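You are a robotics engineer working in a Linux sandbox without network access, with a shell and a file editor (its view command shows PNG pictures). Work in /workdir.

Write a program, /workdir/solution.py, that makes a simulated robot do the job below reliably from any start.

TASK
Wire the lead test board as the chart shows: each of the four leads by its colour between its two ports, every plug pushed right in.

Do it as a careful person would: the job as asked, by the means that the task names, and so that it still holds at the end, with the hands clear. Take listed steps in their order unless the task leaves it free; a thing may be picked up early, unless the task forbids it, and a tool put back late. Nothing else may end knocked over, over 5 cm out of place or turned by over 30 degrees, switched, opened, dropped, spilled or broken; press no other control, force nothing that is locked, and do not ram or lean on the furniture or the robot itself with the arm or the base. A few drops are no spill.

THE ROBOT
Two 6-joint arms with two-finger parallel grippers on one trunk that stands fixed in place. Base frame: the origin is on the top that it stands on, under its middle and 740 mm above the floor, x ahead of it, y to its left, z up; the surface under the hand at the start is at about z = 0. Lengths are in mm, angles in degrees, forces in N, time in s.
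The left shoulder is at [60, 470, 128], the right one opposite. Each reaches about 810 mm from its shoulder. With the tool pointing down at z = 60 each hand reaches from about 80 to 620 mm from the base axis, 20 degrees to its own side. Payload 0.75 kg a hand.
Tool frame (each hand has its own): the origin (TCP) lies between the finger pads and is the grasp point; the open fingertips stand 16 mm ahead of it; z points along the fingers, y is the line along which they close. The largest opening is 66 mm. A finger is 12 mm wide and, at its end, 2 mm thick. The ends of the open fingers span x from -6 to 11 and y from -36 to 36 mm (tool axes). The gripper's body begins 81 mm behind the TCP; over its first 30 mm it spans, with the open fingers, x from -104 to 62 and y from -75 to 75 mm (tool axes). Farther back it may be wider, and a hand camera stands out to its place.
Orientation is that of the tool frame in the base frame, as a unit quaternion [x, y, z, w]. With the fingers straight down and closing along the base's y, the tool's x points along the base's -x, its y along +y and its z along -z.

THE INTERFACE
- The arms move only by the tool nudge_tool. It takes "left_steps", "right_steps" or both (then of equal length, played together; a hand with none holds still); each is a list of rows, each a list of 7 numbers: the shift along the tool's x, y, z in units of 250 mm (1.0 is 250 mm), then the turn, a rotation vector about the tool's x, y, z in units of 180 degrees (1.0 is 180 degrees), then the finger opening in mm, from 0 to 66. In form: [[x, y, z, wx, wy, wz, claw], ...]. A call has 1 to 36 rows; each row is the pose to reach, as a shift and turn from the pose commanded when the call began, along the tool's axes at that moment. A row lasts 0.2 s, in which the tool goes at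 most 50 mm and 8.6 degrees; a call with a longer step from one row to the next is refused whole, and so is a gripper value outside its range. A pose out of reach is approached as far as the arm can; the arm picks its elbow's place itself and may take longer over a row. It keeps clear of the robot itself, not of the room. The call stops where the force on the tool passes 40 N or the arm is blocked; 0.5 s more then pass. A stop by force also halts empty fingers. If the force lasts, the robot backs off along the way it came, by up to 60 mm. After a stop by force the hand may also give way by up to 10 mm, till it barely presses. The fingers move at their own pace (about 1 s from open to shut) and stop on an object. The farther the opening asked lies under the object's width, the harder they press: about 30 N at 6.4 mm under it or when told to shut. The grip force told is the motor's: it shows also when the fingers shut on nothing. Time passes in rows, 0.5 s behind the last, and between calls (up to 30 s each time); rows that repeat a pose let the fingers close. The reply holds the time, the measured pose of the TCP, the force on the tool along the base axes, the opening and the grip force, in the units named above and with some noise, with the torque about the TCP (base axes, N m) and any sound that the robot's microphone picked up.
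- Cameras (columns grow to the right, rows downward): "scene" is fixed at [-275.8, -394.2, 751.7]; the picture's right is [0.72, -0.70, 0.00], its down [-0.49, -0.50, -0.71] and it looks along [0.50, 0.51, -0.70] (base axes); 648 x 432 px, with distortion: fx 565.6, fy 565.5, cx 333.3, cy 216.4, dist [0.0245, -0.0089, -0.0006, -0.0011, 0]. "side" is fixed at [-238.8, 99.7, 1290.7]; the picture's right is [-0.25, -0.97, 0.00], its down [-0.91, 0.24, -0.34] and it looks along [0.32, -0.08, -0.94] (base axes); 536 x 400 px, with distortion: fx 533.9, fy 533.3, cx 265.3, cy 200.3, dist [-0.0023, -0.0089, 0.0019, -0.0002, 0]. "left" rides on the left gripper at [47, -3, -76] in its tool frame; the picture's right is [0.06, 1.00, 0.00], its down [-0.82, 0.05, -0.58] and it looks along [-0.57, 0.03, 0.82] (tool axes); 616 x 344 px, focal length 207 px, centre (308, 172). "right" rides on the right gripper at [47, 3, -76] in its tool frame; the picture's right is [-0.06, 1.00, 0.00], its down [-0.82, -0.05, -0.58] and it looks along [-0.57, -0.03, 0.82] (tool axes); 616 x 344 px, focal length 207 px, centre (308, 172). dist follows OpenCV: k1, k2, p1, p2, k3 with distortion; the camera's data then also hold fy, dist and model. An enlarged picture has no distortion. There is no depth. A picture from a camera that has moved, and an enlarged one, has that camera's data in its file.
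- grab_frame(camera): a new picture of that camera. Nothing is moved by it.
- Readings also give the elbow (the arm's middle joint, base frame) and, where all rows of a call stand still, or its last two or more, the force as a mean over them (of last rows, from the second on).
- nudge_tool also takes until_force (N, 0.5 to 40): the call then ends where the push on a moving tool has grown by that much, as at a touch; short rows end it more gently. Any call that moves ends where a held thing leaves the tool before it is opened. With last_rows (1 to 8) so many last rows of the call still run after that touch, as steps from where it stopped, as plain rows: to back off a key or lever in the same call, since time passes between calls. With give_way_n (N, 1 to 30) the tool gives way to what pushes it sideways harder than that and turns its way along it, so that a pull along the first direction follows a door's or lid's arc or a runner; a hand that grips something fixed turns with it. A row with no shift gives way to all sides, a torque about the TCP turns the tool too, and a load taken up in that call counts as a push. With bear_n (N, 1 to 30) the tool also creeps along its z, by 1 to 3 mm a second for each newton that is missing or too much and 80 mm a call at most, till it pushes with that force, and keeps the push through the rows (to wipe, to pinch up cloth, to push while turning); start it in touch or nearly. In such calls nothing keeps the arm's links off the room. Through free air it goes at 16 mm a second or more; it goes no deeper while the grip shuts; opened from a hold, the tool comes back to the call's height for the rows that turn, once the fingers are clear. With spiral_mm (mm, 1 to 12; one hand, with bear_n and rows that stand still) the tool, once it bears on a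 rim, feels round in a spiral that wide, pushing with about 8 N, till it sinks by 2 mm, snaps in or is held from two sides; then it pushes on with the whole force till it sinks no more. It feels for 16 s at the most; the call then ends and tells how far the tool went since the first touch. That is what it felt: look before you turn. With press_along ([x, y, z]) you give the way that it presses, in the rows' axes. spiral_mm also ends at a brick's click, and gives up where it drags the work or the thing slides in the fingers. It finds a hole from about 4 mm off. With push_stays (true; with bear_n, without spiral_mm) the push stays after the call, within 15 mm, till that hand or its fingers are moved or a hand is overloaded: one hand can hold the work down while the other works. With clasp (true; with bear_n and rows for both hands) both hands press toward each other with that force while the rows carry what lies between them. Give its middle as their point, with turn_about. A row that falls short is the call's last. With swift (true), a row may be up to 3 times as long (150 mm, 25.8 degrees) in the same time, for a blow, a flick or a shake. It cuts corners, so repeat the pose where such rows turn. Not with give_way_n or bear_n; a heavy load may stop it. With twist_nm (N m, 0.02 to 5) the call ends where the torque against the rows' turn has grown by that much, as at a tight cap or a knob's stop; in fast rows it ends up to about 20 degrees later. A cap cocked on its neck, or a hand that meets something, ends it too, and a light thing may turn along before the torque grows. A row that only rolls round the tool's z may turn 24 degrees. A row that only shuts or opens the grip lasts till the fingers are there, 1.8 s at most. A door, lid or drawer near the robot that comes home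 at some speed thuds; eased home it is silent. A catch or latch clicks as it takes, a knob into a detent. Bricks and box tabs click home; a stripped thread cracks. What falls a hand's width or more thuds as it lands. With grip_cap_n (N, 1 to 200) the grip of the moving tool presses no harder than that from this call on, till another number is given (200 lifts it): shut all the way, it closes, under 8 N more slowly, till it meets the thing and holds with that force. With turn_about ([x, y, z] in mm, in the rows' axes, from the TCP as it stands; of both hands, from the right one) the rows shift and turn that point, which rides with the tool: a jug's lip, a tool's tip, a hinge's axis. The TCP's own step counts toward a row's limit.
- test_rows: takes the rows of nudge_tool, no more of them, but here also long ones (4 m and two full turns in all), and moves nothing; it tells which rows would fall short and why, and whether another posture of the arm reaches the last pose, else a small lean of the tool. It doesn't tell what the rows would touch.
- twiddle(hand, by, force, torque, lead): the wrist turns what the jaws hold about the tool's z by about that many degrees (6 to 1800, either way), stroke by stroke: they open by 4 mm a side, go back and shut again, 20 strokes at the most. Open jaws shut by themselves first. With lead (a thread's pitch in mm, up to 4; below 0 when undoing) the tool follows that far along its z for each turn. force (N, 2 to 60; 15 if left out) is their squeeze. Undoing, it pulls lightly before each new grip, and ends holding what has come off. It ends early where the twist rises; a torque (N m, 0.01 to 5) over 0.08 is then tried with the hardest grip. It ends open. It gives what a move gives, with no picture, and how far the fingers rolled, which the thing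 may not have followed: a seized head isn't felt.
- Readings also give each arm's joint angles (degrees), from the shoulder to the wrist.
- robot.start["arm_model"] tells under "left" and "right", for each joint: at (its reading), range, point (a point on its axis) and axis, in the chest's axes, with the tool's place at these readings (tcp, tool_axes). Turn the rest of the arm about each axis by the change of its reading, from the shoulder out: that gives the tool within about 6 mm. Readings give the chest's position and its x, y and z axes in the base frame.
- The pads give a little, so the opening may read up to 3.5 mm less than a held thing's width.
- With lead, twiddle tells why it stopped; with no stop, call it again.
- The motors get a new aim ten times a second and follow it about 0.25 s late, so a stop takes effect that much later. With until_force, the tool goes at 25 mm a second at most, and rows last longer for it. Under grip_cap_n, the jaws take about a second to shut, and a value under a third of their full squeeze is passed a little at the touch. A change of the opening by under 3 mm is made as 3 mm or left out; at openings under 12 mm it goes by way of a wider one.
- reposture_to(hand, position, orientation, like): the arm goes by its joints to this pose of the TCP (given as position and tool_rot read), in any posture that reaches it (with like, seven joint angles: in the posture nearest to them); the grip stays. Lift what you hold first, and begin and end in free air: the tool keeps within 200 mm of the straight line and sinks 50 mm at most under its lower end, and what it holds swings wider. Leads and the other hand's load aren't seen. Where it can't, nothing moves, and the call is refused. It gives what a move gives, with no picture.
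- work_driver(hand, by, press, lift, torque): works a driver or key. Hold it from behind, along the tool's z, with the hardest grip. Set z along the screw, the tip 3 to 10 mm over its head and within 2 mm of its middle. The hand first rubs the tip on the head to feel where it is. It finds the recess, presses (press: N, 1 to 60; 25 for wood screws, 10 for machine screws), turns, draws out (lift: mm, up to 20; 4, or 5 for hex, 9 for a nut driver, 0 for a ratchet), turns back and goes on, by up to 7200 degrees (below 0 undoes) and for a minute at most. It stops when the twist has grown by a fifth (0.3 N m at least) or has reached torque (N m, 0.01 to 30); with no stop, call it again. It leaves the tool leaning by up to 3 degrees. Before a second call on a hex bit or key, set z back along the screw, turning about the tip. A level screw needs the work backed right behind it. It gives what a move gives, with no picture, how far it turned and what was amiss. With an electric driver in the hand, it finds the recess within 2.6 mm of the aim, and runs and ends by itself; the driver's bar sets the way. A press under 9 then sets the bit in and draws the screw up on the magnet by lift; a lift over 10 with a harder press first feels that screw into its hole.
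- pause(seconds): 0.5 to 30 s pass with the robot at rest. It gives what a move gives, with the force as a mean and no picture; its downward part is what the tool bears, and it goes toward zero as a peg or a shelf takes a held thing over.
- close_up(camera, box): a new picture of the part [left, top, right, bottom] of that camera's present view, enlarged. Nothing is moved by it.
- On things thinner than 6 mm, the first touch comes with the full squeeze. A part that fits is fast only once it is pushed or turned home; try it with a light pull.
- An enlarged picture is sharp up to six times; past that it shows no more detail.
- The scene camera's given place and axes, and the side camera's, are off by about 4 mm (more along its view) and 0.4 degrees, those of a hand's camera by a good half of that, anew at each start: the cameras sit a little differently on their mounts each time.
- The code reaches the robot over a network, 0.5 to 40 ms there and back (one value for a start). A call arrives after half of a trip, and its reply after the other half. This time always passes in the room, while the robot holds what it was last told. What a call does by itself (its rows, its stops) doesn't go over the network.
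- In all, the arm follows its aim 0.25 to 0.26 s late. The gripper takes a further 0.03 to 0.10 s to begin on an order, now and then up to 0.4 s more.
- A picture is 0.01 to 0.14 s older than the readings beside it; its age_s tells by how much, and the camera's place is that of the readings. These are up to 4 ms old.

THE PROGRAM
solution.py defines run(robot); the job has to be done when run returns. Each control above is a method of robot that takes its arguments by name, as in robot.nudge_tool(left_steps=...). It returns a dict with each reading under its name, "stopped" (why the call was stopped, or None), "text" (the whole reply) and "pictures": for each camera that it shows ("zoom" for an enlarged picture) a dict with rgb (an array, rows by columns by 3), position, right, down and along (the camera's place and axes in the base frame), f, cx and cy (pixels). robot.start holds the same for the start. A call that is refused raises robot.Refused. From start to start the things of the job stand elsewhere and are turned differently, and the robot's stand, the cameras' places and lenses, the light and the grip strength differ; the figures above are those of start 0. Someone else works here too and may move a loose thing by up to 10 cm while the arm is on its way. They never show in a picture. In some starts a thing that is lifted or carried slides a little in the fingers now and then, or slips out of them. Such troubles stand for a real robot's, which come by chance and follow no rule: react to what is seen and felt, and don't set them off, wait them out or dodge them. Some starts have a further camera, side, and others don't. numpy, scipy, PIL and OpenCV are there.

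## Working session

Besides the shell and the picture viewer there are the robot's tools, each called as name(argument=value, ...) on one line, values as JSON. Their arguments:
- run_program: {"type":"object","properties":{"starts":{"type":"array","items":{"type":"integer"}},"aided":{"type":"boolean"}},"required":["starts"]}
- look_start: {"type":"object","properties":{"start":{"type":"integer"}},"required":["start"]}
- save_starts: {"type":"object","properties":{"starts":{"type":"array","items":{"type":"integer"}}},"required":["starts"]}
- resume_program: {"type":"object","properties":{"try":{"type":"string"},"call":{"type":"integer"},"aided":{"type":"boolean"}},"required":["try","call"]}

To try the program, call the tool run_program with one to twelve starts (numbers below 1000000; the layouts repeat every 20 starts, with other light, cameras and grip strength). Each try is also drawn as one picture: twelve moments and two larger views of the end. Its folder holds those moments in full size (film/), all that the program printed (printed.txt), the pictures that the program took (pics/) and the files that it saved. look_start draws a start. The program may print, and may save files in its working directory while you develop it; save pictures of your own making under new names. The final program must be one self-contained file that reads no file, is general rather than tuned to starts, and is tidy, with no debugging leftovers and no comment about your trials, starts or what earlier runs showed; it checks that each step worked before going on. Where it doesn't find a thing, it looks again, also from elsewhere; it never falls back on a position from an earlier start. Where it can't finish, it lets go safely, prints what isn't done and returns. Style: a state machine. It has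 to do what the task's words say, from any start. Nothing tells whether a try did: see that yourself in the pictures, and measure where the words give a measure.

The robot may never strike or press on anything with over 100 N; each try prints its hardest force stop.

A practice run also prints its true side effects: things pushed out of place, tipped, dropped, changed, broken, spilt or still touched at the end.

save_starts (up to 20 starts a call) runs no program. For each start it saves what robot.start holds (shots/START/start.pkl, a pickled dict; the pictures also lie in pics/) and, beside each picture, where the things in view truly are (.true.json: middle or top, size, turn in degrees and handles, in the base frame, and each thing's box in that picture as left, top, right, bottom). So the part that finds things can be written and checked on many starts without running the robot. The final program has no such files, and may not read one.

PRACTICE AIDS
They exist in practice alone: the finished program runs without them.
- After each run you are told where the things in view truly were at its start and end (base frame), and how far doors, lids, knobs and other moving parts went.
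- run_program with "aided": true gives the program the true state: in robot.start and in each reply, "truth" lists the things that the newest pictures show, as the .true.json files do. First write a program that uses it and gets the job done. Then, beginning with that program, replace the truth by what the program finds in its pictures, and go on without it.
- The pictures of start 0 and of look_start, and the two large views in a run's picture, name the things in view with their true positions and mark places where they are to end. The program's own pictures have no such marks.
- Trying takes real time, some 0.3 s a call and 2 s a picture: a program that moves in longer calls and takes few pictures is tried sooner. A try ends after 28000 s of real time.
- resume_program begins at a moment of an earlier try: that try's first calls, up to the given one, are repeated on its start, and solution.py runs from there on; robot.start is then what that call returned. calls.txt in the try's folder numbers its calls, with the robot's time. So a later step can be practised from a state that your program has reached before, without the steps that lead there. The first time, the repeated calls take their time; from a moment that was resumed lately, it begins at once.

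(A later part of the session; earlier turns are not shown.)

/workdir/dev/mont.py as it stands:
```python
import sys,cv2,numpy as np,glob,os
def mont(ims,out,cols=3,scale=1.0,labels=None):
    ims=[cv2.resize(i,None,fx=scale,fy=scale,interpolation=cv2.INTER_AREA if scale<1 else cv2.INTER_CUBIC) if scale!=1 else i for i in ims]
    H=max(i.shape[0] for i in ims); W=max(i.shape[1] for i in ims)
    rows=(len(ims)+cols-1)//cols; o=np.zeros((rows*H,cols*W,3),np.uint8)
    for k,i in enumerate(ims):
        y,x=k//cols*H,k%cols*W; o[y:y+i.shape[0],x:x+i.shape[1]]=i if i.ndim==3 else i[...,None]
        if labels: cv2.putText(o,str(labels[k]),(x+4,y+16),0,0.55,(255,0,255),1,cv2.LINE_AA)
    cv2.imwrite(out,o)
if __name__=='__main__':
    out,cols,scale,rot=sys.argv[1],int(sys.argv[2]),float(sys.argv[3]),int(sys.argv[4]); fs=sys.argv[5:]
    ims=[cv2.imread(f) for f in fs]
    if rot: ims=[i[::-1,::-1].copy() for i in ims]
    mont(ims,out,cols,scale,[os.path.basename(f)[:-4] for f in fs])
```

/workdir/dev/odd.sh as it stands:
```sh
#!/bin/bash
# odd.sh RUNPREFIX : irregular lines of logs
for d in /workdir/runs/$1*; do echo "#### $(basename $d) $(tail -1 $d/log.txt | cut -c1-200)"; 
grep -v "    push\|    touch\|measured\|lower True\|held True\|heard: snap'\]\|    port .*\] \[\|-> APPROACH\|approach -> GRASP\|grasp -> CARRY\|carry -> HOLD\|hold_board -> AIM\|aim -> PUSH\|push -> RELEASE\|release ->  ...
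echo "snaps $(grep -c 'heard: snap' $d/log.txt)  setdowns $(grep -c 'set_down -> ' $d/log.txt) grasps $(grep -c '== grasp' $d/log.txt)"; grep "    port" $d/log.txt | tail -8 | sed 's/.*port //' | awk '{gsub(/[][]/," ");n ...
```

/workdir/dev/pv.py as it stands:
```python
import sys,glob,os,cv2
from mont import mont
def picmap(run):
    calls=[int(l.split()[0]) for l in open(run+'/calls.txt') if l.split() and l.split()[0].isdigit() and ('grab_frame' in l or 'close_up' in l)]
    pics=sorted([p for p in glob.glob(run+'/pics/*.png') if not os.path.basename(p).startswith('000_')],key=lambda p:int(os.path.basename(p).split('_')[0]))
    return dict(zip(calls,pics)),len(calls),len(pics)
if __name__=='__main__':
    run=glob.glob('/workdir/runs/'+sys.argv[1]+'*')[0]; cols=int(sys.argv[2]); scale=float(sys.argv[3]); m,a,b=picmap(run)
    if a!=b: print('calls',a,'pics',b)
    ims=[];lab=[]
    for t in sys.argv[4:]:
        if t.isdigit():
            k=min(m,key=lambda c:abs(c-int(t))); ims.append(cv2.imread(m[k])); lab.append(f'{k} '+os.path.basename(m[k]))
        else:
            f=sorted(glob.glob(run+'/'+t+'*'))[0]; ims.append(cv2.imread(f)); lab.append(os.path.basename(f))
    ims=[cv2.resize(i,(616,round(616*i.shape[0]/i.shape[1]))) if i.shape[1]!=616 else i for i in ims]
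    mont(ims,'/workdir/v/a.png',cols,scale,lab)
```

run_program(starts=[309,400,420,440,404,412,403,417,406,413,419,402])

```text
start 309: the program ran to its end; ended at 578 s after 437 calls; force stops 0; side effects: none; picture: runs/032_start309/film.png
truly, at the start (base frame, mm): red lead middle [250.0, -254.0, 10.0]; red wide plug middle [229.0, -110.0, 13.0], turned -1.0 degrees; red narrow plug middle [273.0, -110.0, 13.0], turned -1.0 degrees; yellow lead middle [254.0, 175.0, 10.0]; yellow wide plug middle [231.0, 31.0, 13.0], turned 179.0 degrees; yellow barrel plug middle [275.0, 30.0, 14.0], turned 179.0 degrees; blue lead middle [351.0, 173.0, 10.0]; blue wide plug middle [327.0, 30.0, 13.0], turned 179.0 degrees; blue narrow plug middle [371.0, 29.0, 13.0], turned 179.0 degrees; green lead middle [346.0, -255.0, 10.0]; green jack plug middle [325.0, -108.0, 14.0], turned -1.0 degrees; green jack plug middle [369.0, -108.0, 14.0], turned -1.0 degrees; lead test board middle [360.0, -41.0, 69.0], turned -91.0 degrees; wiring chart middle [645.0, -35.0, 133.0], turned -90.0 degrees; blue polishing cloth middle [408.0, 474.0, 18.0], its own corners [[349.0, 547.0, 9.0], [387.0, 465.0, 1.0], [396.0, 419.0, 4.0], [462.0, 554.0, 1.0]], 26% lying open
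truly, at the end (base frame, mm): red lead middle [331.0, 105.0, 22.0]; red wide plug middle [417.0, 76.0, 40.0], turned -91.0 degrees; red narrow plug middle [419.0, 230.0, 40.0], turned -91.0 degrees; yellow lead middle [352.0, 77.0, 24.0]; yellow wide plug middle [418.0, 176.0, 40.0], turned -90.0 degrees; yellow barrel plug middle [415.0, -94.0, 40.0], turned -91.0 degrees; blue lead middle [366.0, -78.0, 21.0]; blue wide plug middle [416.0, 22.0, 40.0], turned -91.0 degrees; blue narrow plug middle [414.0, -259.0, 40.0], turned -91.0 degrees; green lead middle [328.0, -265.0, 20.0]; green jack plug middle [418.0, -149.0, 40.0], turned -90.0 degrees; green jack plug middle [416.0, -314.0, 40.0], turned -91.0 degrees; blue polishing cloth middle [408.0, 474.0, 18.0], its own corners [[349.0, 547.0, 9.0], [387.0, 465.0, 1.0], [396.0, 419.0, 4.0], [462.0, 554.0, 1.0]], 26% lying open; purple t-shirt middle [469.0, -617.0, 44.0], its own corners (two of the hem, then the upper outer ends) [[562.0, -609.0, 4.0], [458.0, -636.0, 2.0], [549.0, -489.0, 12.0], [537.0, -677.0, 1.0]], the middle of its top edge [358.0, -586.0, 4.0], 12% lying open; lead test board middle [361.0, -41.0, 69.0], turned -91.0 degrees
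All eight plugs are in as the chart shows.

start 400: the program ran to its end; ended at 554 s after 430 calls; force stops 0; side effects: none; picture: runs/032_start400/film.png
truly, at the start (base frame, mm): red lead middle [155.0, -214.0, 10.0]; red wide plug middle [124.0, -73.0, 13.0], turned 4.0 degrees; red narrow plug middle [168.0, -69.0, 13.0], turned 3.0 degrees; yellow lead middle [129.0, 213.0, 10.0]; yellow wide plug middle [116.0, 68.0, 13.0], turned -176.0 degrees; yellow barrel plug middle [160.0, 71.0, 14.0], turned -176.0 degrees; blue lead middle [225.0, 218.0, 10.0]; blue wide plug middle [212.0, 74.0, 13.0], turned -176.0 degrees; blue narrow plug middle [256.0, 76.0, 13.0], turned -177.0 degrees; green lead middle [251.0, -208.0, 10.0]; green jack plug middle [220.0, -63.0, 14.0], turned 4.0 degrees; green jack plug middle [264.0, -61.0, 14.0], turned 4.0 degrees; lead test board middle [250.0, 6.0, 69.0], turned -86.0 degrees; wiring chart middle [544.0, 55.0, 133.0], turned -91.0 degrees
truly, at the end (base frame, mm): red lead middle [244.0, 179.0, 32.0]; red wide plug middle [298.0, 126.0, 41.0], turned -86.0 degrees; red narrow plug middle [289.0, 280.0, 40.0], turned -86.0 degrees; yellow lead middle [227.0, 121.0, 23.0]; yellow wide plug middle [292.0, 226.0, 40.0], turned -86.0 degrees; yellow barrel plug middle [309.0, -44.0, 40.0], turned -87.0 degrees; blue lead middle [258.0, -31.0, 20.0]; blue wide plug middle [302.0, 72.0, 40.0], turned -87.0 degrees; blue narrow plug middle [320.0, -209.0, 40.0], turned -87.0 degrees; green lead middle [247.0, -225.0, 22.0]; green jack plug middle [315.0, -98.0, 40.0], turned -86.0 degrees; green jack plug middle [326.0, -262.0, 40.0], turned -87.0 degrees; blue polishing cloth middle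 [309.0, 524.0, 18.0], its own corners [[249.0, 597.0, 9.0], [287.0, 515.0, 1.0], [296.0, 469.0, 4.0], [362.0, 604.0, 1.0]], 26% lying open; purple t-shirt middle [368.0, -568.0, 44.0], its own corners (two of the hem, then the upper outer ends) [[462.0, -560.0, 4.0], [358.0, -587.0, 2.0], [449.0, -439.0, 12.0], [437.0, -627.0, 1.0]], the middle of its top edge [258.0, -536.0, 4.0], 12% lying open; lead test board middle [251.0, 6.0, 69.0], turned -86.0 degrees
All eight plugs are in as the chart shows.

start 420: the program ran to its end; ended at 557 s after 417 calls; force stops 0; side effects: none; picture: runs/032_start420/film.png
truly, at the start (base frame, mm): red lead middle [155.0, -214.0, 10.0]; red wide plug middle [124.0, -73.0, 13.0], turned 4.0 degrees; red narrow plug middle [168.0, -69.0, 13.0], turned 4.0 degrees; yellow lead middle [129.0, 213.0, 10.0]; yellow wide plug middle [116.0, 68.0, 13.0], turned -176.0 degrees; yellow barrel plug middle [160.0, 71.0, 14.0], turned -176.0 degrees; blue lead middle [225.0, 218.0, 10.0]; blue wide plug middle [212.0, 74.0, 13.0], turned -176.0 degrees; blue narrow plug middle [256.0, 76.0, 13.0], turned -176.0 degrees; green lead middle [251.0, -208.0, 10.0]; green jack plug middle [220.0, -63.0, 14.0], turned 4.0 degrees; green jack plug middle [264.0, -61.0, 14.0], turned 4.0 degrees; lead test board middle [250.0, 6.0, 69.0], turned -86.0 degrees; wiring chart middle [544.0, 55.0, 133.0], turned -91.0 degrees
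truly, at the end (base frame, mm): red lead middle [241.0, 178.0, 29.0]; red wide plug middle [298.0, 126.0, 40.0], turned -86.0 degrees; red narrow plug middle [289.0, 281.0, 40.0], turned -86.0 degrees; yellow lead middle [226.0, 122.0, 23.0]; yellow wide plug middle [292.0, 227.0, 40.0], turned -87.0 degrees; yellow barrel plug middle [309.0, -44.0, 40.0], turned -87.0 degrees; blue lead middle [258.0, -32.0, 20.0]; blue wide plug middle [301.0, 72.0, 40.0], turned -88.0 degrees; blue narrow plug middle [319.0, -209.0, 40.0], turned -87.0 degrees; green lead middle [244.0, -225.0, 22.0]; green jack plug middle [315.0, -98.0, 40.0], turned -86.0 degrees; green jack plug middle [325.0, -262.0, 40.0], turned -87.0 degrees; blue polishing cloth middle [308.0, 524.0, 18.0], its own corners [[249.0, 597.0, 9.0], [287.0, 515.0, 1.0], [296.0, 469.0, 4.0], [362.0, 604.0, 1.0]], 26% lying open; purple t-shirt middle [369.0, -567.0, 44.0], its own corners (two of the hem, then the upper outer ends) [[462.0, -559.0, 4.0], [358.0, -586.0, 2.0], [449.0, -439.0, 12.0], [437.0, -627.0, 1.0]], the middle of its top edge [258.0, -536.0, 4.0], 12% lying open; lead test board middle [251.0, 6.0, 69.0], turned -86.0 degrees
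All eight plugs are in as the chart shows.

start 440: the program ran to its end; ended at 513 s after 386 calls; force stops 0; side effects: none; picture: runs/032_start440/film.png
truly, at the start (base frame, mm): red lead middle [155.0, -214.0, 10.0]; red wide plug middle [124.0, -73.0, 13.0], turned 4.0 degrees; red narrow plug middle [168.0, -69.0, 13.0], turned 3.0 degrees; yellow lead middle [129.0, 213.0, 10.0]; yellow wide plug middle [116.0, 68.0, 13.0], turned -176.0 degrees; yellow barrel plug middle [160.0, 71.0, 14.0], turned -176.0 degrees; blue lead middle [225.0, 218.0, 10.0]; blue wide plug middle [212.0, 74.0, 13.0], turned -176.0 degrees; blue narrow plug middle [256.0, 76.0, 13.0], turned -177.0 degrees; green lead middle [251.0, -208.0, 10.0]; green jack plug middle [220.0, -63.0, 14.0], turned 4.0 degrees; green jack plug middle [264.0, -61.0, 14.0], turned 4.0 degrees; lead test board middle [250.0, 6.0, 69.0], turned -86.0 degrees; wiring chart middle [544.0, 55.0, 133.0], turned -91.0 degrees; blue polishing cloth middle [309.0, 524.0, 18.0], its own corners [[249.0, 597.0, 9.0], [287.0, 515.0, 1.0], [296.0, 469.0, 4.0], [362.0, 604.0, 1.0]], 26% lying open
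truly, at the end (base frame, mm): red lead middle [211.0, 151.0, 22.0]; red wide plug middle [298.0, 126.0, 40.0], turned -86.0 degrees; red narrow plug middle [289.0, 281.0, 40.0], turned -87.0 degrees; yellow lead middle [234.0, 123.0, 22.0]; yellow wide plug middle [291.0, 226.0, 40.0], turned -86.0 degrees; yellow barrel plug middle [308.0, -44.0, 40.0], turned -87.0 degrees; blue lead middle [259.0, -29.0, 20.0]; blue wide plug middle [301.0, 72.0, 40.0], turned -87.0 degrees; blue narrow plug middle [319.0, -208.0, 40.0], turned -90.0 degrees; green lead middle [246.0, -224.0, 22.0]; green jack plug middle [315.0, -98.0, 40.0], turned -86.0 degrees; green jack plug middle [325.0, -262.0, 40.0], turned -87.0 degrees; blue polishing cloth middle [309.0, 524.0, 18.0], its own corners [[249.0, 597.0, 9.0], [287.0, 515.0, 1.0], [296.0, 469.0, 4.0], [362.0, 604.0, 1.0]], 26% lying open; purple t-shirt middle [368.0, -568.0, 44.0], its own corners (two of the hem, then the upper outer ends) [[462.0, -560.0, 4.0], [358.0, -587.0, 2.0], [449.0, -439.0, 12.0], [437.0, -627.0, 1.0]], the middle of its top edge [258.0, -536.0, 4.0], 12% lying open; lead test board middle [251.0, 6.0, 69.0], turned -86.0 degrees
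All eight plugs are in as the chart shows.

start 404: the program ran to its end; ended at 583 s after 431 calls; force stops 0; side effects: none; picture: runs/032_start404/film.png
truly, at the start (base frame, mm): red lead middle [252.0, -243.0, 10.0]; red wide plug middle [233.0, -100.0, 13.0], turned -1.0 degrees; red narrow plug middle [277.0, -100.0, 13.0], turned -1.0 degrees; yellow lead middle [262.0, 185.0, 10.0]; yellow wide plug middle [237.0, 41.0, 13.0], turned 179.0 degrees; yellow barrel plug middle [280.0, 40.0, 14.0], turned 179.0 degrees; blue lead middle [358.0, 182.0, 10.0]; blue wide plug middle [332.0, 39.0, 13.0], turned 179.0 degrees; blue narrow plug middle [376.0, 38.0, 13.0], turned 179.0 degrees; green lead middle [348.0, -245.0, 10.0]; green jack plug middle [329.0, -98.0, 14.0], turned -1.0 degrees; green jack plug middle [373.0, -99.0, 14.0], turned -1.0 degrees; lead test board middle [365.0, -32.0, 69.0], turned -91.0 degrees; wiring chart middle [645.0, -35.0, 133.0], turned -90.0 degrees; blue polishing cloth middle [409.0, 474.0, 18.0], its own corners [[349.0, 547.0, 9.0], [387.0, 465.0, 1.0], [396.0, 419.0, 4.0], [462.0, 554.0, 1.0]], 26% lying open
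truly, at the end (base frame, mm): red lead middle [345.0, 107.0, 23.0]; red wide plug middle [423.0, 84.0, 40.0], turned -91.0 degrees; red narrow plug middle [427.0, 238.0, 40.0], turned -91.0 degrees; yellow lead middle [361.0, 92.0, 20.0]; yellow wide plug middle [425.0, 185.0, 40.0], turned -91.0 degrees; yellow barrel plug middle [419.0, -86.0, 40.0], turned -91.0 degrees; blue lead middle [373.0, -69.0, 20.0]; blue wide plug middle [422.0, 30.0, 40.0], turned -92.0 degrees; blue narrow plug middle [416.0, -251.0, 40.0], turned -92.0 degrees; green lead middle [342.0, -262.0, 23.0]; green jack plug middle [421.0, -140.0, 40.0], turned -91.0 degrees; green jack plug middle [418.0, -305.0, 40.0], turned -92.0 degrees; blue polishing cloth middle [409.0, 474.0, 18.0], its own corners [[349.0, 547.0, 9.0], [387.0, 465.0, 1.0], [396.0, 419.0, 4.0], [462.0, 554.0, 1.0]], 26% lying open; purple t-shirt middle [468.0, -618.0, 44.0], its own corners (two of the hem, then the upper outer ends) [[562.0, -610.0, 4.0], [458.0, -637.0, 2.0], [549.0, -489.0, 12.0], [537.0, -677.0, 1.0]], the middle of its top edge [358.0, -586.0, 4.0], 12% lying open; lead test board middle [366.0, -32.0, 69.0], turned -91.0 degrees
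All eight plugs are in as the chart shows.

start 412: the program ran to its end; ended at 585 s after 430 calls; force stops 1, the hardest at 40 N; side effects: none; picture: runs/032_start412/film.png
truly, at the start (base frame, mm): red lead middle [232.0, -114.0, 10.0]; red wide plug middle [210.0, 29.0, 13.0], turned 0.0 degrees; red narrow plug middle [254.0, 30.0, 13.0], turned 0.0 degrees; yellow lead middle [232.0, 314.0, 10.0]; yellow wide plug middle [210.0, 170.0, 13.0], turned -180.0 degrees; yellow barrel plug middle [254.0, 170.0, 14.0], turned -180.0 degrees; blue lead middle [328.0, 313.0, 10.0]; blue wide plug middle [306.0, 170.0, 13.0], turned -180.0 degrees; blue narrow plug middle [350.0, 169.0, 13.0], turned 180.0 degrees; green lead middle [328.0, -114.0, 10.0]; green jack plug middle [306.0, 32.0, 14.0], turned 0.0 degrees; green jack plug middle [350.0, 32.0, 14.0], turned 0.0 degrees; purple t-shirt middle [468.0, -468.0, 44.0], its own corners (two of the hem, then the upper outer ends) [[562.0, -460.0, 4.0], [458.0, -487.0, 2.0], [549.0, -339.0, 12.0], [537.0, -527.0, 1.0]], the middle of its top edge [358.0, -436.0, 4.0], 12% lying open; blue polishing cloth middle [409.0, 624.0, 18.0], its own corners [[349.0, 697.0, 9.0], [387.0, 615.0, 1.0], [396.0, 569.0, 4.0], [462.0, 704.0, 1.0]], 26% lying open; wiring chart middle [643.0, 148.0, 133.0], turned -91.0 degrees; lead test board middle [340.0, 99.0, 69.0], turned -90.0 degrees
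truly, at the end (base frame, mm): red lead middle [335.0, 234.0, 23.0]; red wide plug middle [395.0, 216.0, 41.0], turned -90.0 degrees; red narrow plug middle [396.0, 371.0, 40.0], turned -90.0 degrees; yellow lead middle [333.0, 217.0, 26.0]; yellow wide plug middle [395.0, 317.0, 40.0], turned -89.0 degrees; yellow barrel plug middle [396.0, 47.0, 40.0], turned -91.0 degrees; blue lead middle [351.0, 64.0, 20.0]; blue wide plug middle [396.0, 163.0, 40.0], turned -90.0 degrees; blue narrow plug middle [396.0, -118.0, 40.0], turned -93.0 degrees; green lead middle [324.0, -132.0, 22.0]; green jack plug middle [399.0, -8.0, 40.0], turned -89.0 degrees; green jack plug middle [399.0, -172.0, 40.0], turned -90.0 degrees; blue polishing cloth middle [409.0, 624.0, 18.0], its own corners [[349.0, 697.0, 9.0], [387.0, 615.0, 1.0], [396.0, 569.0, 4.0], [462.0, 704.0, 1.0]], 26% lying open; purple t-shirt middle [468.0, -468.0, 44.0], its own corners (two of the hem, then the upper outer ends) [[562.0, -460.0, 4.0], [458.0, -487.0, 2.0], [549.0, -339.0, 12.0], [537.0, -527.0, 1.0]], the middle of its top edge [358.0, -436.0, 4.0], 12% lying open; lead test board middle [341.0, 99.0, 69.0], turned -90.0 degrees
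All eight plugs are in as the chart shows.

start 403: the program ran to its end; ended at 539 s after 387 calls; force stops 0; side effects: none; picture: runs/032_start403/film.png
truly, at the start (base frame, mm): red lead middle [255.0, -100.0, 10.0]; red wide plug middle [233.0, 44.0, 13.0], turned 0.0 degrees; red narrow plug middle [277.0, 44.0, 13.0], turned 0.0 degrees; yellow lead middle [254.0, 329.0, 10.0]; yellow wide plug middle [232.0, 185.0, 13.0], turned -180.0 degrees; yellow barrel plug middle [276.0, 184.0, 14.0], turned -180.0 degrees; blue lead middle [350.0, 328.0, 10.0]; blue wide plug middle [328.0, 185.0, 13.0], turned -180.0 degrees; blue narrow plug middle [372.0, 184.0, 13.0], turned -180.0 degrees; green lead middle [351.0, -99.0, 10.0]; green jack plug middle [328.0, 47.0, 14.0], turned 0.0 degrees; green jack plug middle [372.0, 47.0, 14.0], turned 0.0 degrees; lead test board middle [362.0, 114.0, 69.0], turned -90.0 degrees; wiring chart middle [642.0, 122.0, 133.0], turned -88.0 degrees
truly, at the end (base frame, mm): red lead middle [355.0, 252.0, 23.0]; red wide plug middle [417.0, 231.0, 40.0], turned -90.0 degrees; red narrow plug middle [418.0, 386.0, 40.0], turned -90.0 degrees; yellow lead middle [357.0, 234.0, 24.0]; yellow wide plug middle [417.0, 332.0, 40.0], turned -89.0 degrees; yellow barrel plug middle [418.0, 62.0, 40.0], turned -90.0 degrees; blue lead middle [373.0, 86.0, 23.0]; blue wide plug middle [417.0, 177.0, 40.0], turned -90.0 degrees; blue narrow plug middle [419.0, -103.0, 40.0], turned -91.0 degrees; green lead middle [346.0, -117.0, 21.0]; green jack plug middle [421.0, 7.0, 40.0], turned -89.0 degrees; green jack plug middle [422.0, -157.0, 40.0], turned -90.0 degrees; blue polishing cloth middle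 [409.0, 624.0, 18.0], its own corners [[349.0, 697.0, 9.0], [387.0, 615.0, 1.0], [396.0, 569.0, 4.0], [462.0, 704.0, 1.0]], 26% lying open; purple t-shirt middle [468.0, -468.0, 44.0], its own corners (two of the hem, then the upper outer ends) [[562.0, -460.0, 4.0], [458.0, -487.0, 2.0], [549.0, -339.0, 12.0], [537.0, -527.0, 1.0]], the middle of its top edge [358.0, -436.0, 4.0], 12% lying open; lead test board middle [363.0, 114.0, 69.0], turned -90.0 degrees
All eight plugs are in as the chart shows.

start 417: the program ran to its end; ended at 527 s after 400 calls; force stops 0; side effects: none; picture: runs/032_start417/film.png
truly, at the start (base frame, mm): red lead middle [254.0, -158.0, 10.0]; red wide plug middle [230.0, -15.0, 13.0], turned 1.0 degrees; red narrow plug middle [274.0, -14.0, 13.0], turned 1.0 degrees; yellow lead middle [248.0, 270.0, 10.0]; yellow wide plug middle [228.0, 126.0, 13.0], turned -179.0 degrees; yellow barrel plug middle [272.0, 126.0, 14.0], turned -179.0 degrees; blue lead middle [345.0, 270.0, 10.0]; blue wide plug middle [324.0, 127.0, 13.0], turned -179.0 degrees; blue narrow plug middle [368.0, 127.0, 13.0], turned -179.0 degrees; green lead middle [350.0, -157.0, 10.0]; green jack plug middle [326.0, -11.0, 14.0], turned 1.0 degrees; green jack plug middle [370.0, -10.0, 14.0], turned 1.0 degrees; lead test board middle [359.0, 57.0, 69.0], turned -89.0 degrees; wiring chart middle [644.0, 77.0, 133.0], turned -92.0 degrees; blue polishing cloth middle [409.0, 574.0, 18.0], its own corners [[349.0, 647.0, 9.0], [387.0, 565.0, 1.0], [396.0, 519.0, 4.0], [462.0, 654.0, 1.0]], 26% lying open
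truly, at the end (base frame, mm): red lead middle [352.0, 191.0, 23.0]; red wide plug middle [413.0, 175.0, 40.0], turned -89.0 degrees; red narrow plug middle [412.0, 330.0, 40.0], turned -89.0 degrees; yellow lead middle [349.0, 175.0, 26.0]; yellow wide plug middle [412.0, 275.0, 40.0], turned -89.0 degrees; yellow barrel plug middle [415.0, 4.0, 40.0], turned -89.0 degrees; blue lead middle [369.0, 19.0, 20.0]; blue wide plug middle [413.0, 121.0, 40.0], turned -89.0 degrees; blue narrow plug middle [418.0, -161.0, 40.0], turned -90.0 degrees; green lead middle [343.0, -170.0, 22.0]; green jack plug middle [419.0, -50.0, 40.0], turned -89.0 degrees; green jack plug middle [421.0, -214.0, 40.0], turned -90.0 degrees; blue polishing cloth middle [409.0, 574.0, 18.0], its own corners [[349.0, 647.0, 9.0], [387.0, 565.0, 1.0], [396.0, 519.0, 4.0], [462.0, 654.0, 1.0]], 26% lying open; purple t-shirt middle [468.0, -518.0, 44.0], its own corners (two of the hem, then the upper outer ends) [[562.0, -510.0, 4.0], [458.0, -537.0, 2.0], [549.0, -389.0, 12.0], [537.0, -577.0, 1.0]], the middle of its top edge [358.0, -486.0, 4.0], 12% lying open; lead test board middle [360.0, 57.0, 69.0], turned -89.0 degrees
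All eight plugs are in as the chart shows.

start 406: the program ran to its end; ended at 673 s after 504 calls; force stops 1, the hardest at 40 N; side effects: none; picture: runs/032_start406/film.png
truly, at the start (base frame, mm): red lead middle [231.0, -266.0, 10.0]; red wide plug middle [212.0, -122.0, 13.0], turned -1.0 degrees; red narrow plug middle [256.0, -122.0, 13.0], turned -1.0 degrees; yellow lead middle [241.0, 163.0, 10.0]; yellow wide plug middle [215.0, 19.0, 13.0], turned 179.0 degrees; yellow barrel plug middle [259.0, 18.0, 14.0], turned 179.0 degrees; blue lead middle [337.0, 160.0, 10.0]; blue wide plug middle [311.0, 17.0, 13.0], turned 179.0 degrees; blue narrow plug middle [355.0, 15.0, 13.0], turned 179.0 degrees; green lead middle [327.0, -268.0, 10.0]; green jack plug middle [308.0, -121.0, 14.0], turned -1.0 degrees; green jack plug middle [352.0, -122.0, 14.0], turned -1.0 degrees; lead test board middle [344.0, -54.0, 69.0], turned -91.0 degrees; wiring chart middle [637.0, -33.0, 133.0], turned -87.0 degrees; purple t-shirt middle [468.0, -618.0, 44.0], its own corners (two of the hem, then the upper outer ends) [[562.0, -610.0, 4.0], [458.0, -637.0, 2.0], [549.0, -489.0, 12.0], [537.0, -677.0, 1.0]], the middle of its top edge [358.0, -586.0, 4.0], 12% lying open
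truly, at the end (base frame, mm): red lead middle [330.0, 80.0, 21.0]; red wide plug middle [402.0, 62.0, 40.0], turned -92.0 degrees; red narrow plug middle [406.0, 216.0, 40.0], turned -90.0 degrees; yellow lead middle [361.0, 71.0, 37.0]; yellow wide plug middle [404.0, 162.0, 40.0], turned -90.0 degrees; yellow barrel plug middle [398.0, -109.0, 41.0], turned 88.0 degrees; blue lead middle [351.0, -92.0, 20.0]; blue wide plug middle [401.0, 7.0, 40.0], turned -92.0 degrees; blue narrow plug middle [395.0, -273.0, 40.0], turned -93.0 degrees; green lead middle [308.0, -279.0, 20.0]; green jack plug middle [400.0, -163.0, 40.0], turned -91.0 degrees; green jack plug middle [396.0, -328.0, 40.0], turned -92.0 degrees; blue polishing cloth middle [409.0, 474.0, 18.0], its own corners [[349.0, 547.0, 9.0], [387.0, 465.0, 1.0], [396.0, 419.0, 4.0], [462.0, 554.0, 1.0]], 26% lying open; purple t-shirt middle [468.0, -618.0, 44.0], its own corners (two of the hem, then the upper outer ends) [[562.0, -610.0, 4.0], [458.0, -637.0, 2.0], [549.0, -489.0, 12.0], [537.0, -677.0, 1.0]], the middle of its top edge [358.0, -586.0, 4.0], 12% lying open; lead test board middle [345.0, -55.0, 69.0], turned -91.0 degrees
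All eight plugs are in as the chart shows.

start 413: the program ran to its end; ended at 567 s after 428 calls; force stops 0; side effects: none; picture: runs/032_start413/film.png
truly, at the start (base frame, mm): red lead middle [212.0, -239.0, 10.0]; red wide plug middle [195.0, -95.0, 13.0], turned -2.0 degrees; red narrow plug middle [239.0, -96.0, 13.0], turned -2.0 degrees; yellow lead middle [227.0, 189.0, 10.0]; yellow wide plug middle [200.0, 46.0, 13.0], turned 178.0 degrees; yellow barrel plug middle [244.0, 44.0, 14.0], turned 178.0 degrees; blue lead middle [323.0, 185.0, 10.0]; blue wide plug middle [296.0, 43.0, 13.0], turned 178.0 degrees; blue narrow plug middle [340.0, 40.0, 13.0], turned 178.0 degrees; green lead middle [308.0, -242.0, 10.0]; green jack plug middle [291.0, -95.0, 14.0], turned -2.0 degrees; green jack plug middle [335.0, -97.0, 14.0], turned -2.0 degrees; lead test board middle [328.0, -29.0, 69.0], turned -92.0 degrees; wiring chart middle [636.0, -59.0, 133.0], turned -89.0 degrees; blue polishing cloth middle [408.0, 474.0, 18.0], its own corners [[349.0, 547.0, 9.0], [387.0, 465.0, 1.0], [396.0, 419.0, 4.0], [462.0, 554.0, 1.0]], 26% lying open
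truly, at the end (base frame, mm): red lead middle [302.0, 119.0, 22.0]; red wide plug middle [387.0, 86.0, 41.0], turned -92.0 degrees; red narrow plug middle [393.0, 240.0, 40.0], turned -92.0 degrees; yellow lead middle [322.0, 89.0, 22.0]; yellow wide plug middle [391.0, 187.0, 40.0], turned -92.0 degrees; yellow barrel plug middle [381.0, -84.0, 40.0], turned -92.0 degrees; blue lead middle [333.0, -66.0, 20.0]; blue wide plug middle [385.0, 32.0, 40.0], turned -93.0 degrees; blue narrow plug middle [376.0, -249.0, 40.0], turned -92.0 degrees; green lead middle [302.0, -258.0, 22.0]; green jack plug middle [383.0, -139.0, 40.0], turned -92.0 degrees; green jack plug middle [377.0, -303.0, 40.0], turned -92.0 degrees; blue polishing cloth middle [408.0, 474.0, 18.0], its own corners [[349.0, 547.0, 9.0], [387.0, 465.0, 1.0], [396.0, 419.0, 4.0], [462.0, 554.0, 1.0]], 26% lying open; lead test board middle [329.0, -29.0, 69.0], turned -92.0 degrees; purple t-shirt middle [469.0, -617.0, 44.0], its own corners (two of the hem, then the upper outer ends) [[562.0, -609.0, 4.0], [458.0, -636.0, 2.0], [549.0, -489.0, 12.0], [537.0, -677.0, 1.0]], the middle of its top edge [358.0, -586.0, 4.0], 12% lying open
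All eight plugs are in as the chart shows.

start 419: the program ran to its end; ended at 540 s after 404 calls; force stops 0; side effects: none; picture: runs/032_start419/film.png
truly, at the start (base frame, mm): red lead middle [188.0, -216.0, 10.0]; red wide plug middle [165.0, -73.0, 13.0], turned 0.0 degrees; red narrow plug middle [209.0, -71.0, 13.0], turned 0.0 degrees; yellow lead middle [185.0, 213.0, 10.0]; yellow wide plug middle [164.0, 69.0, 13.0], turned -180.0 degrees; yellow barrel plug middle [208.0, 69.0, 14.0], turned -180.0 degrees; blue lead middle [281.0, 213.0, 10.0]; blue wide plug middle [260.0, 69.0, 13.0], turned -180.0 degrees; blue narrow plug middle [304.0, 69.0, 13.0], turned -180.0 degrees; green lead middle [284.0, -215.0, 10.0]; green jack plug middle [261.0, -68.0, 14.0], turned 0.0 degrees; green jack plug middle [305.0, -68.0, 14.0], turned 0.0 degrees; lead test board middle [294.0, -1.0, 69.0], turned -90.0 degrees; wiring chart middle [593.0, 2.0, 133.0], turned -89.0 degrees; blue polishing cloth middle [359.0, 524.0, 18.0], its own corners [[299.0, 597.0, 9.0], [337.0, 515.0, 1.0], [346.0, 469.0, 4.0], [412.0, 604.0, 1.0]], 26% lying open
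truly, at the end (base frame, mm): red lead middle [257.0, 149.0, 22.0]; red wide plug middle [348.0, 116.0, 41.0], turned -90.0 degrees; red narrow plug middle [348.0, 271.0, 40.0], turned -90.0 degrees; yellow lead middle [285.0, 116.0, 23.0]; yellow wide plug middle [348.0, 217.0, 40.0], turned -89.0 degrees; yellow barrel plug middle [350.0, -54.0, 40.0], turned -90.0 degrees; blue lead middle [301.0, -39.0, 20.0]; blue wide plug middle [349.0, 63.0, 40.0], turned -90.0 degrees; blue narrow plug middle [351.0, -219.0, 40.0], turned -90.0 degrees; green lead middle [277.0, -232.0, 23.0]; green jack plug middle [353.0, -108.0, 40.0], turned -89.0 degrees; green jack plug middle [355.0, -272.0, 40.0], turned -90.0 degrees; blue polishing cloth middle [359.0, 524.0, 18.0], its own corners [[299.0, 597.0, 9.0], [337.0, 515.0, 1.0], [346.0, 469.0, 4.0], [412.0, 604.0, 1.0]], 26% lying open; purple t-shirt middle [418.0, -568.0, 44.0], its own corners (two of the hem, then the upper outer ends) [[512.0, -560.0, 4.0], [408.0, -587.0, 2.0], [499.0, -439.0, 12.0], [487.0, -627.0, 1.0]], the middle of its top edge [308.0, -536.0, 4.0], 12% lying open; lead test board middle [295.0, -1.0, 69.0], turned -90.0 degrees
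All eight plugs are in as the chart shows.

start 402: the program ran to its end; ended at 548 s after 412 calls; force stops 0; side effects: none; picture: runs/032_start402/film.png
truly, at the start (base frame, mm): red lead middle [231.0, -254.0, 10.0]; red wide plug middle [213.0, -110.0, 13.0], turned -2.0 degrees; red narrow plug middle [257.0, -110.0, 13.0], turned -2.0 degrees; yellow lead middle [243.0, 175.0, 10.0]; yellow wide plug middle [217.0, 31.0, 13.0], turned 178.0 degrees; yellow barrel plug middle [261.0, 30.0, 14.0], turned 178.0 degrees; blue lead middle [339.0, 171.0, 10.0]; blue wide plug middle [313.0, 28.0, 13.0], turned 178.0 degrees; blue narrow plug middle [357.0, 26.0, 13.0], turned 178.0 degrees; green lead middle [327.0, -257.0, 10.0]; green jack plug middle [309.0, -109.0, 14.0], turned -2.0 degrees; green jack plug middle [353.0, -111.0, 14.0], turned -2.0 degrees; lead test board middle [345.0, -43.0, 69.0], turned -92.0 degrees; wiring chart middle [632.0, 5.0, 133.0], turned -92.0 degrees; blue polishing cloth middle [408.0, 474.0, 18.0], its own corners [[349.0, 547.0, 9.0], [387.0, 465.0, 1.0], [396.0, 419.0, 4.0], [462.0, 554.0, 1.0]], 26% lying open
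truly, at the end (base frame, mm): red lead middle [325.0, 98.0, 21.0]; red wide plug middle [403.0, 72.0, 41.0], turned -92.0 degrees; red narrow plug middle [409.0, 227.0, 40.0], turned -92.0 degrees; yellow lead middle [341.0, 76.0, 23.0]; yellow wide plug middle [407.0, 173.0, 40.0], turned -91.0 degrees; yellow barrel plug middle [399.0, -98.0, 40.0], turned -92.0 degrees; blue lead middle [351.0, -80.0, 20.0]; blue wide plug middle [402.0, 18.0, 40.0], turned -92.0 degrees; blue narrow plug middle [394.0, -263.0, 40.0], turned -93.0 degrees; green lead middle [320.0, -272.0, 22.0]; green jack plug middle [400.0, -152.0, 40.0], turned -91.0 degrees; green jack plug middle [395.0, -317.0, 40.0], turned -92.0 degrees; blue polishing cloth middle [408.0, 474.0, 18.0], its own corners [[349.0, 547.0, 9.0], [387.0, 465.0, 1.0], [396.0, 419.0, 4.0], [462.0, 554.0, 1.0]], 26% lying open; lead test board middle [346.0, -43.0, 69.0], turned -92.0 degrees; purple t-shirt middle [469.0, -617.0, 44.0], its own corners (two of the hem, then the upper outer ends) [[562.0, -609.0, 4.0], [458.0, -636.0, 2.0], [549.0, -489.0, 12.0], [537.0, -677.0, 1.0]], the middle of its top edge [358.0, -586.0, 4.0], 12% lying open; wiring chart middle [632.0, 5.0, 133.0], turned -92.0 degrees
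All eight plugs are in as the chart shows.
```

```bash
cd /workdir/dev; ./odd.sh 032 150 | grep -v "== survey"
```

```text
#### 032_start309 [437] cpu 28.74 {}
[169] == approach -> CHOOSE  t=227.2
[344]     board right None
snaps 8  setdowns 4 grasps 12
-0.2/1/1 0.0/0/0 0.2/3/0 0.1/2/-0 -0.4/1/0 -0.5/1/-0 0.7/0/-1 0.7/1/-0 
#### 032_start400 [430] cpu 28.60 {}
[40]     board right None
[106] == check_seat -> HOLD_BOARD  t=136.7
[110] == hold_board -> PUSH_HOME [ 91.69  68.78 103.11] F [ 0.9 -0.8 26.5] t=143.5
[122] == push_home -> RELEASE  t=157.9
[193] == approach -> CHOOSE  t=253.0
[379] == approach -> CHOOSE  t=495.0
snaps 8  setdowns 3 grasps 11
0.1/2/0 0.1/-0/1 0.1/3/1 0.1/2/-0 0.0/1/0 0.2/1/0 0.1/0/-0 0.5/1/-1 
#### 032_start402 [412] cpu 28.27 {}
[163] == approach -> CHOOSE  t=219.8
[208]     board left None
[304]     board right None
snaps 8  setdowns 4 grasps 12
0.1/1/0 0.5/-0/-0 -0.1/2/-0 -0.1/4/0 0.2/1/0 0.3/1/0 0.6/1/-0 0.0/0/-1 
#### 032_start403 [387] cpu 26.64 {}
[41]     board right None
[75]     board right None
[177] == approach -> CHOOSE  t=249.3
[336] == approach -> CHOOSE  t=462.9
[339]     board left None
snaps 8  setdowns 1 grasps 9
0.3/-1/-1 0.4/1/1 -0.2/2/0 -0.1/3/0 0.3/1/1 0.3/0/0 0.3/0/-1 0.6/1/-0 
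#### 032_start404 [431] cpu 27.81 {}
[40]     board right None
[51]     loosen 8 (1.5,)
[81]     board right None
[135]     board right None
[169] == approach -> CHOOSE  t=233.5
[240]     board right None
[315]     board right None
[332]     board right None
snaps 8  setdowns 4 grasps 12
0.3/0/0 0.1/1/-0 -0.3/3/1 -0.2/2/-0 -0.1/1/0 -0.1/1/0 0.3/0/-0 0.8/0/-0 
#### 032_start406 [504] cpu 36.15 {}
[41]     board right None
[75]     board right None
[132]     board right None
[167] == approach -> CHOOSE  t=226.0
[215]     board right None
[291]     board right None
[308]     board right None
[323]   robot:  ['heard: pop']
[349]     port METER IN False 0.46
[398]     port PHONE DOCK POWER False 0.90
[398] == inspect -> CHECK_SEAT  t=532.4
[401]     port PHONE DOCK POWER False 0.01
[404]     port PHONE DOCK POWER False 0.01
[404] == choose -> SURVEY PHONE DOCK POWER t=535.5
[420] == approach -> CHOOSE  t=552.4
[421]   robot: stopped in row 12 (right hand): the force on the tool passed its limit at 40 N (the readings are from after the stop); the commanded po
[421]     move short right [ 32.05 -23.42   2.53]
[424]     move short right [ 26.3  -22.18  28.22]
[434]     board right None
[466] == check_seat -> HOLD_BOARD  t=627.2
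[470] == hold_board -> PUSH_HOME [ 93.76 115.9  103.84] F [-0.3  1.4 23.1] t=634.1
[482] == push_home -> RELEASE  t=648.5
snaps 9  setdowns 3 grasps 12
0.2/0/1 0.1/1/1 -0.4/2/-1 -0.4/2/-1 0.5/2/0 0.2/1/0 0.4/1/-1 0.6/1/-1 
#### 032_start412 [430] cpu 26.27 {'push home POWER PACK OUT B': 2}
[41]     board right None
[78]     board right None
[115]     board left None
[131]     board right None
[160] == approach -> CHOOSE  t=226.0
[201]   robot: stopped in row 2 (left hand): the force on the tool passed its limit at 40 N (the readings are from after the stop); the commanded pose
[214] == check_seat -> HOLD_BOARD  t=289.6
[218] == hold_board -> PUSH_HOME [  93.55 -120.28   84.76] F [ 5.2  5.8 24.4] t=296.1
[223] == push_home -> RELEASE  t=303.3
[233] == check_seat -> HOLD_BOARD  t=314.8
[237] == hold_board -> PUSH_HOME [  93.02 -119.73   84.89] F [ 6.1  6.3 23.5] t=321.5
[245] == push_home -> RELEASE  t=332.9
[263]     board left None
[375] == approach -> CHOOSE  t=505.5
[378]     board left None
snaps 8  setdowns 1 grasps 9
-0.2/2/0 0.2/-0/-0 0.3/2/-0 0.7/5/-0 0.2/1/-0 0.2/1/0 -0.2/1/-2 0.6/1/-0 
#### 032_start413 [428] cpu 27.05 {'stroke METER IN': 7}
[41]     board right None
[296]     board right None
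snaps 8  setdowns 3 grasps 11
0.1/1/-0 0.2/0/-0 0.2/4/-0 -0.1/2/-1 0.1/1/-0 0.3/1/0 0.9/1/-1 0.7/1/-1 
#### 032_start417 [400] cpu 25.24 {}
[41]     board right None
[76]     board right None
[96] == push -> AIM  t=124.3
[144]     board right None
[182] == approach -> CHOOSE  t=239.2
[300]     board right None
[302]     board right None
[350] == approach -> CHOOSE  t=457.7
[353]     board left None
snaps 8  setdowns 2 grasps 10
0.1/1/0 0.2/0/-0 -0.2/2/0 -0.3/2/-0 0.1/1/0 0.5/1/0 0.5/0/-0 0.9/0/-0 
#### 032_start419 [404] cpu 25.99 {}
[41]     board right None
[82]     board right None
[172] == approach -> CHOOSE  t=231.9
[219]     board left None
snaps 8  setdowns 3 grasps 11
-0.3/2/1 -0.4/-0/-0 0.1/4/0 -0.2/2/-0 0.2/1/0 0.2/1/-0 0.6/0/0 1.0/0/-1 
#### 032_start420 [417] cpu 28.00 {'approach POWER PACK OUT A': 4, 'set down POWER PACK OUT A': 2}
[166] == approach -> CHOOSE  t=228.6
[350] == approach -> CHOOSE  t=477.0
[359]     lower False [-0.23 -1.61  3.64]
[363]     board left None
[365]     board left None
snaps 8  setdowns 4 grasps 12
-0.1/2/-0 0.1/0/-0 -0.1/2/1 -0.1/2/-1 0.1/1/-0 0.5/0/0 1.0/0/-0 0.9/-0/-0 
#### 032_start440 [386] cpu 26.29 {}
[42]     board right None
[76]     board right None
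[129]     board right None
[159] == approach -> CHOOSE  t=217.2
[337] == approach -> CHOOSE  t=456.4
snaps 8  setdowns 3 grasps 11
0.0/-0/-0 -0.1/2/1 -0.1/3/0 -0.1/2/-1 0.1/1/0 -0.1/0/-0 0.1/0/-3 0.7/0/-0 
```

```bash
cd /workdir/dev; awk -F'[][]' '$2>=255 && $2<=440' ../runs/032_start406/log.txt | cut -c1-200 | grep -v "    push\|touch"; echo; awk -F'[][]' '$2>=186 && $2<=250' ../runs/032_start412/log.txt | cut -c1-160; python pv.py 032_start406 4 0.7 283 291 304 308 316 318 320 328 348 397 400 403 411 416 419 427
```

```text
[257] == hold_board -> AIM [ 94.57  41.35 103.32] F [ 7.1  8.6 28.1] t=350.3
[259]     held True [ 0.26  0.07 -0.84] [-0.13  0.49 -0.22] 0.81 0.84 0.53
[267] == aim -> PUSH  t=360.3
[268]   robot:  ['heard: snap']
[270] == push -> RELEASE  t=363.0
[272] == release -> CHECK_SEAT  t=366.9
[277]     port METER OUT [ 0.1   0.13 -0.01] [ 0.06  2.84 -0.14] 0.87
[277] == check_seat -> CHOOSE  t=373.4
[277] == choose -> APPROACH POWER PACK OUT A red wide (-130,-70,13) 90 m1.02 right direct=False [-130.  -72.   27.] z[-0.    0.24 -0.97] t=373.4
[283]     measured red wide (-131,-70,13) 90 m0.92
[283] == approach -> GRASP POWER PACK OUT A red wide (-131,-70,13) 90 m0.92 right direct=False [-131.  -72.   27.] z[ 0.    0.24 -0.97] t=380.5
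[285]     lower True [-1.01 -0.81  0.01]
[287] == grasp -> SET_DOWN w 15.8 grip 33.1 t=387.6
[288]     held True [ 0.99 -0.14  2.13] [ 0.22 -5.82  0.01] 0.88 0.90 0.61
[291]     board right None
[294] == set_down -> CHOOSE red wide (-100,75,13) 75 m0.70 t=397.4
[294] == choose -> APPROACH METER IN red narrow (-86,-68,13) 90 m1.00 right direct=False [-86. -72.  27.] z[-0.    0.34 -0.94] t=397.4
[299]     measured red narrow (-85,-68,13) 99 m0.90
[299] == approach -> GRASP METER IN red narrow (-85,-68,13) 99 m0.90 right direct=False [-85. -71.  27.] z[-0.05  0.34 -0.94] t=401.1
[302]     lower True [-0.47 -0.7   0.66]
[304] == grasp -> SET_DOWN w 12.7 grip 33.0 t=409.8
[305]     held True [ 2.38 -0.02 -0.39] [ 0.17 -0.24  0.4 ] 0.80 0.80 1.26
[308]     board right None
[311] == set_down -> CHOOSE red narrow (-40,100,13) 75 m0.70 t=420.3
[311] == choose -> APPROACH METER IN red narrow (-40,100,13) 75 m0.70 left direct=True [-41.  96.  27.] z[ 0.09  0.33 -0.94] t=420.3
[317]     measured red narrow (-42,99,13) 74 m0.84
[317] == approach -> GRASP METER IN red narrow (-42,99,13) 74 m0.84 left direct=True [-43.  96.  27.] z[ 0.09  0.33 -0.94] t=428.5
[320]     lower True [ 0.79  0.73 -0.3 ]
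[322] == grasp -> CARRY w 12.7 grip 32.1 t=436.7
[323]   robot:  ['heard: pop']
[325] == carry -> HOLD_BOARD  t=442.8
[331] == hold_board -> AIM [ 92.77  89.61 103.12] F [-1.9  1.2 25.7] t=452.6
[333]     held True [-0.03  0.13  0.17] [-0.19  0.14  0.3 ] 0.58 0.61 0.67
[339] == aim -> PUSH  t=459.6
[340]   robot:  ['heard: snap']
[342] == push -> RELEASE  t=462.5
[344] == release -> CHECK_SEAT  t=466.4
[349]     port METER IN False 0.46
[352]     port METER IN [-0.4   0.28 -0.06] [ 0.06  1.53 -0.15] 0.86
[352] == check_seat -> CHOOSE  t=475.6
[352] == choose -> APPROACH POWER PACK OUT A red wide (-100,75,13) 75 m0.70 left direct=True [-101.   71.   27.] z[ 0.09  0.33 -0.94] t=475.6
[357]     measured red wide (-106,79,13) 54 m0.89
[357] == approach -> GRASP POWER PACK OUT A red wide (-106,79,13) 54 m0.89 left direct=True [-108.   76.   27.] z[ 0.2   0.28 -0.94] t=481.1
[360]     lower True [-0.92 -0.87  0.11]
[362] == grasp -> CARRY w 15.8 grip 33.2 t=490.8
[365] == carry -> HOLD_BOARD  t=495.9
[369] == hold_board -> AIM [ 90.37 -64.54  85.38] F [-5.8 -6.9 24. ] t=502.4
[371]     held True [ 2.33  0.1  -0.14] [-0.41 -0.29  0.23] 0.66 0.69 0.87
[377] == aim -> PUSH  t=509.5
[379]   robot:  ['heard: snap']
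[381] == push -> RELEASE  t=513.3
[383] == release -> CHECK_SEAT  t=517.1
[388]     port POWER PACK OUT A [0.36 0.33 0.02] [0.11 3.46 0.12] 0.68
[388] == check_seat -> CHOOSE  t=523.3
[388] == choose -> INSPECT  t=523.3
[391]     port METER IN [0.29 0.22 0.04] [-0.07  0.57  0.09] 0.82
[391]     port METER OUT [ 0.2   0.16 -0.  ] [-0.09  1.21 -0.47] 0.82
[394]     port POWER PACK OUT B [ 0.18 -0.16  0.01] [ 0.16  0.96 -0.9 ] 0.71
[394]     port POWER PACK OUT A [0.04 0.29 0.02] [-0.04  3.79  0.13] 0.71
[398]     port PHONE DOCK POWER False 0.90
[398]     port PHONE DOCK AUDIO [ 0.2  -0.12  0.01] [-0.    0.83  0.32] 0.90
[398] == inspect -> CHECK_SEAT  t=532.4
[401]     port PHONE DOCK POWER False 0.01
[404]     port PHONE DOCK POWER False 0.01
[404] == check_seat -> CHOOSE  t=535.5
[404] == choose -> SURVEY PHONE DOCK POWER t=535.5
[415] == survey -> CHOOSE ['yellow barrel (64,20,14) -128 m0.72'] t=548.3
[415] == choose -> APPROACH PHONE DOCK POWER yellow barrel (64,20,14) -128 m0.72 right direct=False [57. 16. 30.] z[ 0.44  0.21 -0.87] t=548.3
[420]     measured yellow barrel (54,12,23) -113 p-40 r0 m0.84
[420] == approach -> CHOOSE  t=552.4
[420] == choose -> APPROACH PHONE DOCK POWER yellow barrel (54,12,23) -113 p-40 r0 m0.84 right direct=True [47.  9. 33.] z[ 0.5   0.21 -0.84] t=552.4
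[421]   robot: stopped in row 12 (right hand): the force on the tool passed its limit at 40 N (the readings are from after the stop); the commanded pose is []
[421]     move short right [ 32.05 -23.42   2.53]
[424]   robot: stopped in row 22 (right hand): the arm was blocked (hand on something outside); the commanded pose is now the measured one []
[424]     move short right [ 26.3  -22.18  28.22]
[425]     measured yellow barrel (53,13,20) -115 p-37 r0 m0.86
[425] == approach -> GRASP PHONE DOCK POWER yellow barrel (53,13,20) -115 p-37 r0 m0.86 right direct=True [46. 11. 30.] z[ 0.49  0.15 -0.86] t=561.6
[429]     lower True [-0.32  0.66  0.  ]
[431] == grasp -> CARRY w 10.6 grip 33.1 t=581.5
[434]     board right None
[435] == carry -> HOLD_BOARD  t=595.2

[186]     touch [2.29 0.11 1.08]
[187]     push 6 [ 2.36 -0.07  0.97] [-17.1   8.2   1.5] 25.60
[188]     push 9 [ 2.35 -0.24  0.68] [-9.7 -2.8  4.5] 25.40
[189]     push 12 [ 3.09 -0.57  0.17] [-11.7  -1.2  -1.5] 25.80
[192]     touch [ 2.41  2.26 -0.14]
[194]     touch [ 3.32 -0.62 -0.13]
[195]     push 6 [ 4.84 -0.47 -0.13] [-14.    6.5   0.2] 21.90
[196]     push 9 [ 5.84 -0.44 -0.07] [-17.1   6.2  -6.7] 22.50
[197]     push 12 [ 7.24 -0.8  -0.03] [-26.6  12.7  -0.8] 21.50
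[197] == aim -> PUSH  t=272.8
[198]     push 15 [ 7.44 -0.8  -0.13] [-20.9   1.5  -2.4] 22.40
[199]     push 17.50 [ 7.64 -0.94 -0.13] [-28.9   6.6  -4. ] 21.30
[200]     push 20 [ 8.87 -0.8  -0.05] [-27.7   4.2  -4.1] 22.00
[201]   robot: stopped in row 2 (left hand): the force on the tool passed its limit at 40 N (the readings are from after the stop); the commanded pose is n []
[201]     push 22 [11.22 -0.28  0.11] [-2.5  3.7  0.7] 3.20
[203]     held True [-3.09  0.22 -2.23] [0.03 0.5  0.57] 0.81 0.84 3.64
[204] == push -> RELEASE  t=278.0
[206] == release -> CHECK_SEAT  t=282.2
[211]     port POWER PACK OUT B [-1.09 -0.31  0.04] [0.21 4.61 0.13] 0.80
[214]     port POWER PACK OUT B [-1.4  -0.46  0.19] [-0.24  4.2  -0.67] 0.86
[214] == check_seat -> HOLD_BOARD  t=289.6
[218] == hold_board -> PUSH_HOME [  93.55 -120.28   84.76] F [ 5.2  5.8 24.4] t=296.1
[222]     lower True [0.27 0.35 0.58]
[223] == push_home -> RELEASE  t=303.3
[225] == release -> CHECK_SEAT  t=307.2
[230]     port POWER PACK OUT B [-1.39  0.4  -0.02] [ 0.43  3.95 -3.92] 0.81
[233]     port POWER PACK OUT B [-1.14 -0.23  0.09] [-0.11  3.22 -4.57] 0.84
[233] == check_seat -> HOLD_BOARD  t=314.8
[237] == hold_board -> PUSH_HOME [  93.02 -119.73   84.89] F [ 6.1  6.3 23.5] t=321.5
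[240]     lower True [-0.12  1.54 -0.3 ]
[242]     push 5 [ 7.98 -0.48 -1.95] [-4.  -1.9  2.8] 18.00
[243]   robot:  ['heard: snap']
[243]     push 10 [ 9.23 -0.04 -1.19] [-10.6   2.1  -2.8] 16.60
[244]     push 14 [10.04 -1.9   0.34] [-23.4   7.6  -1.2] 17.50
[245] == push_home -> RELEASE  t=332.9
[247] == release -> CHECK_SEAT  t=337.0
```

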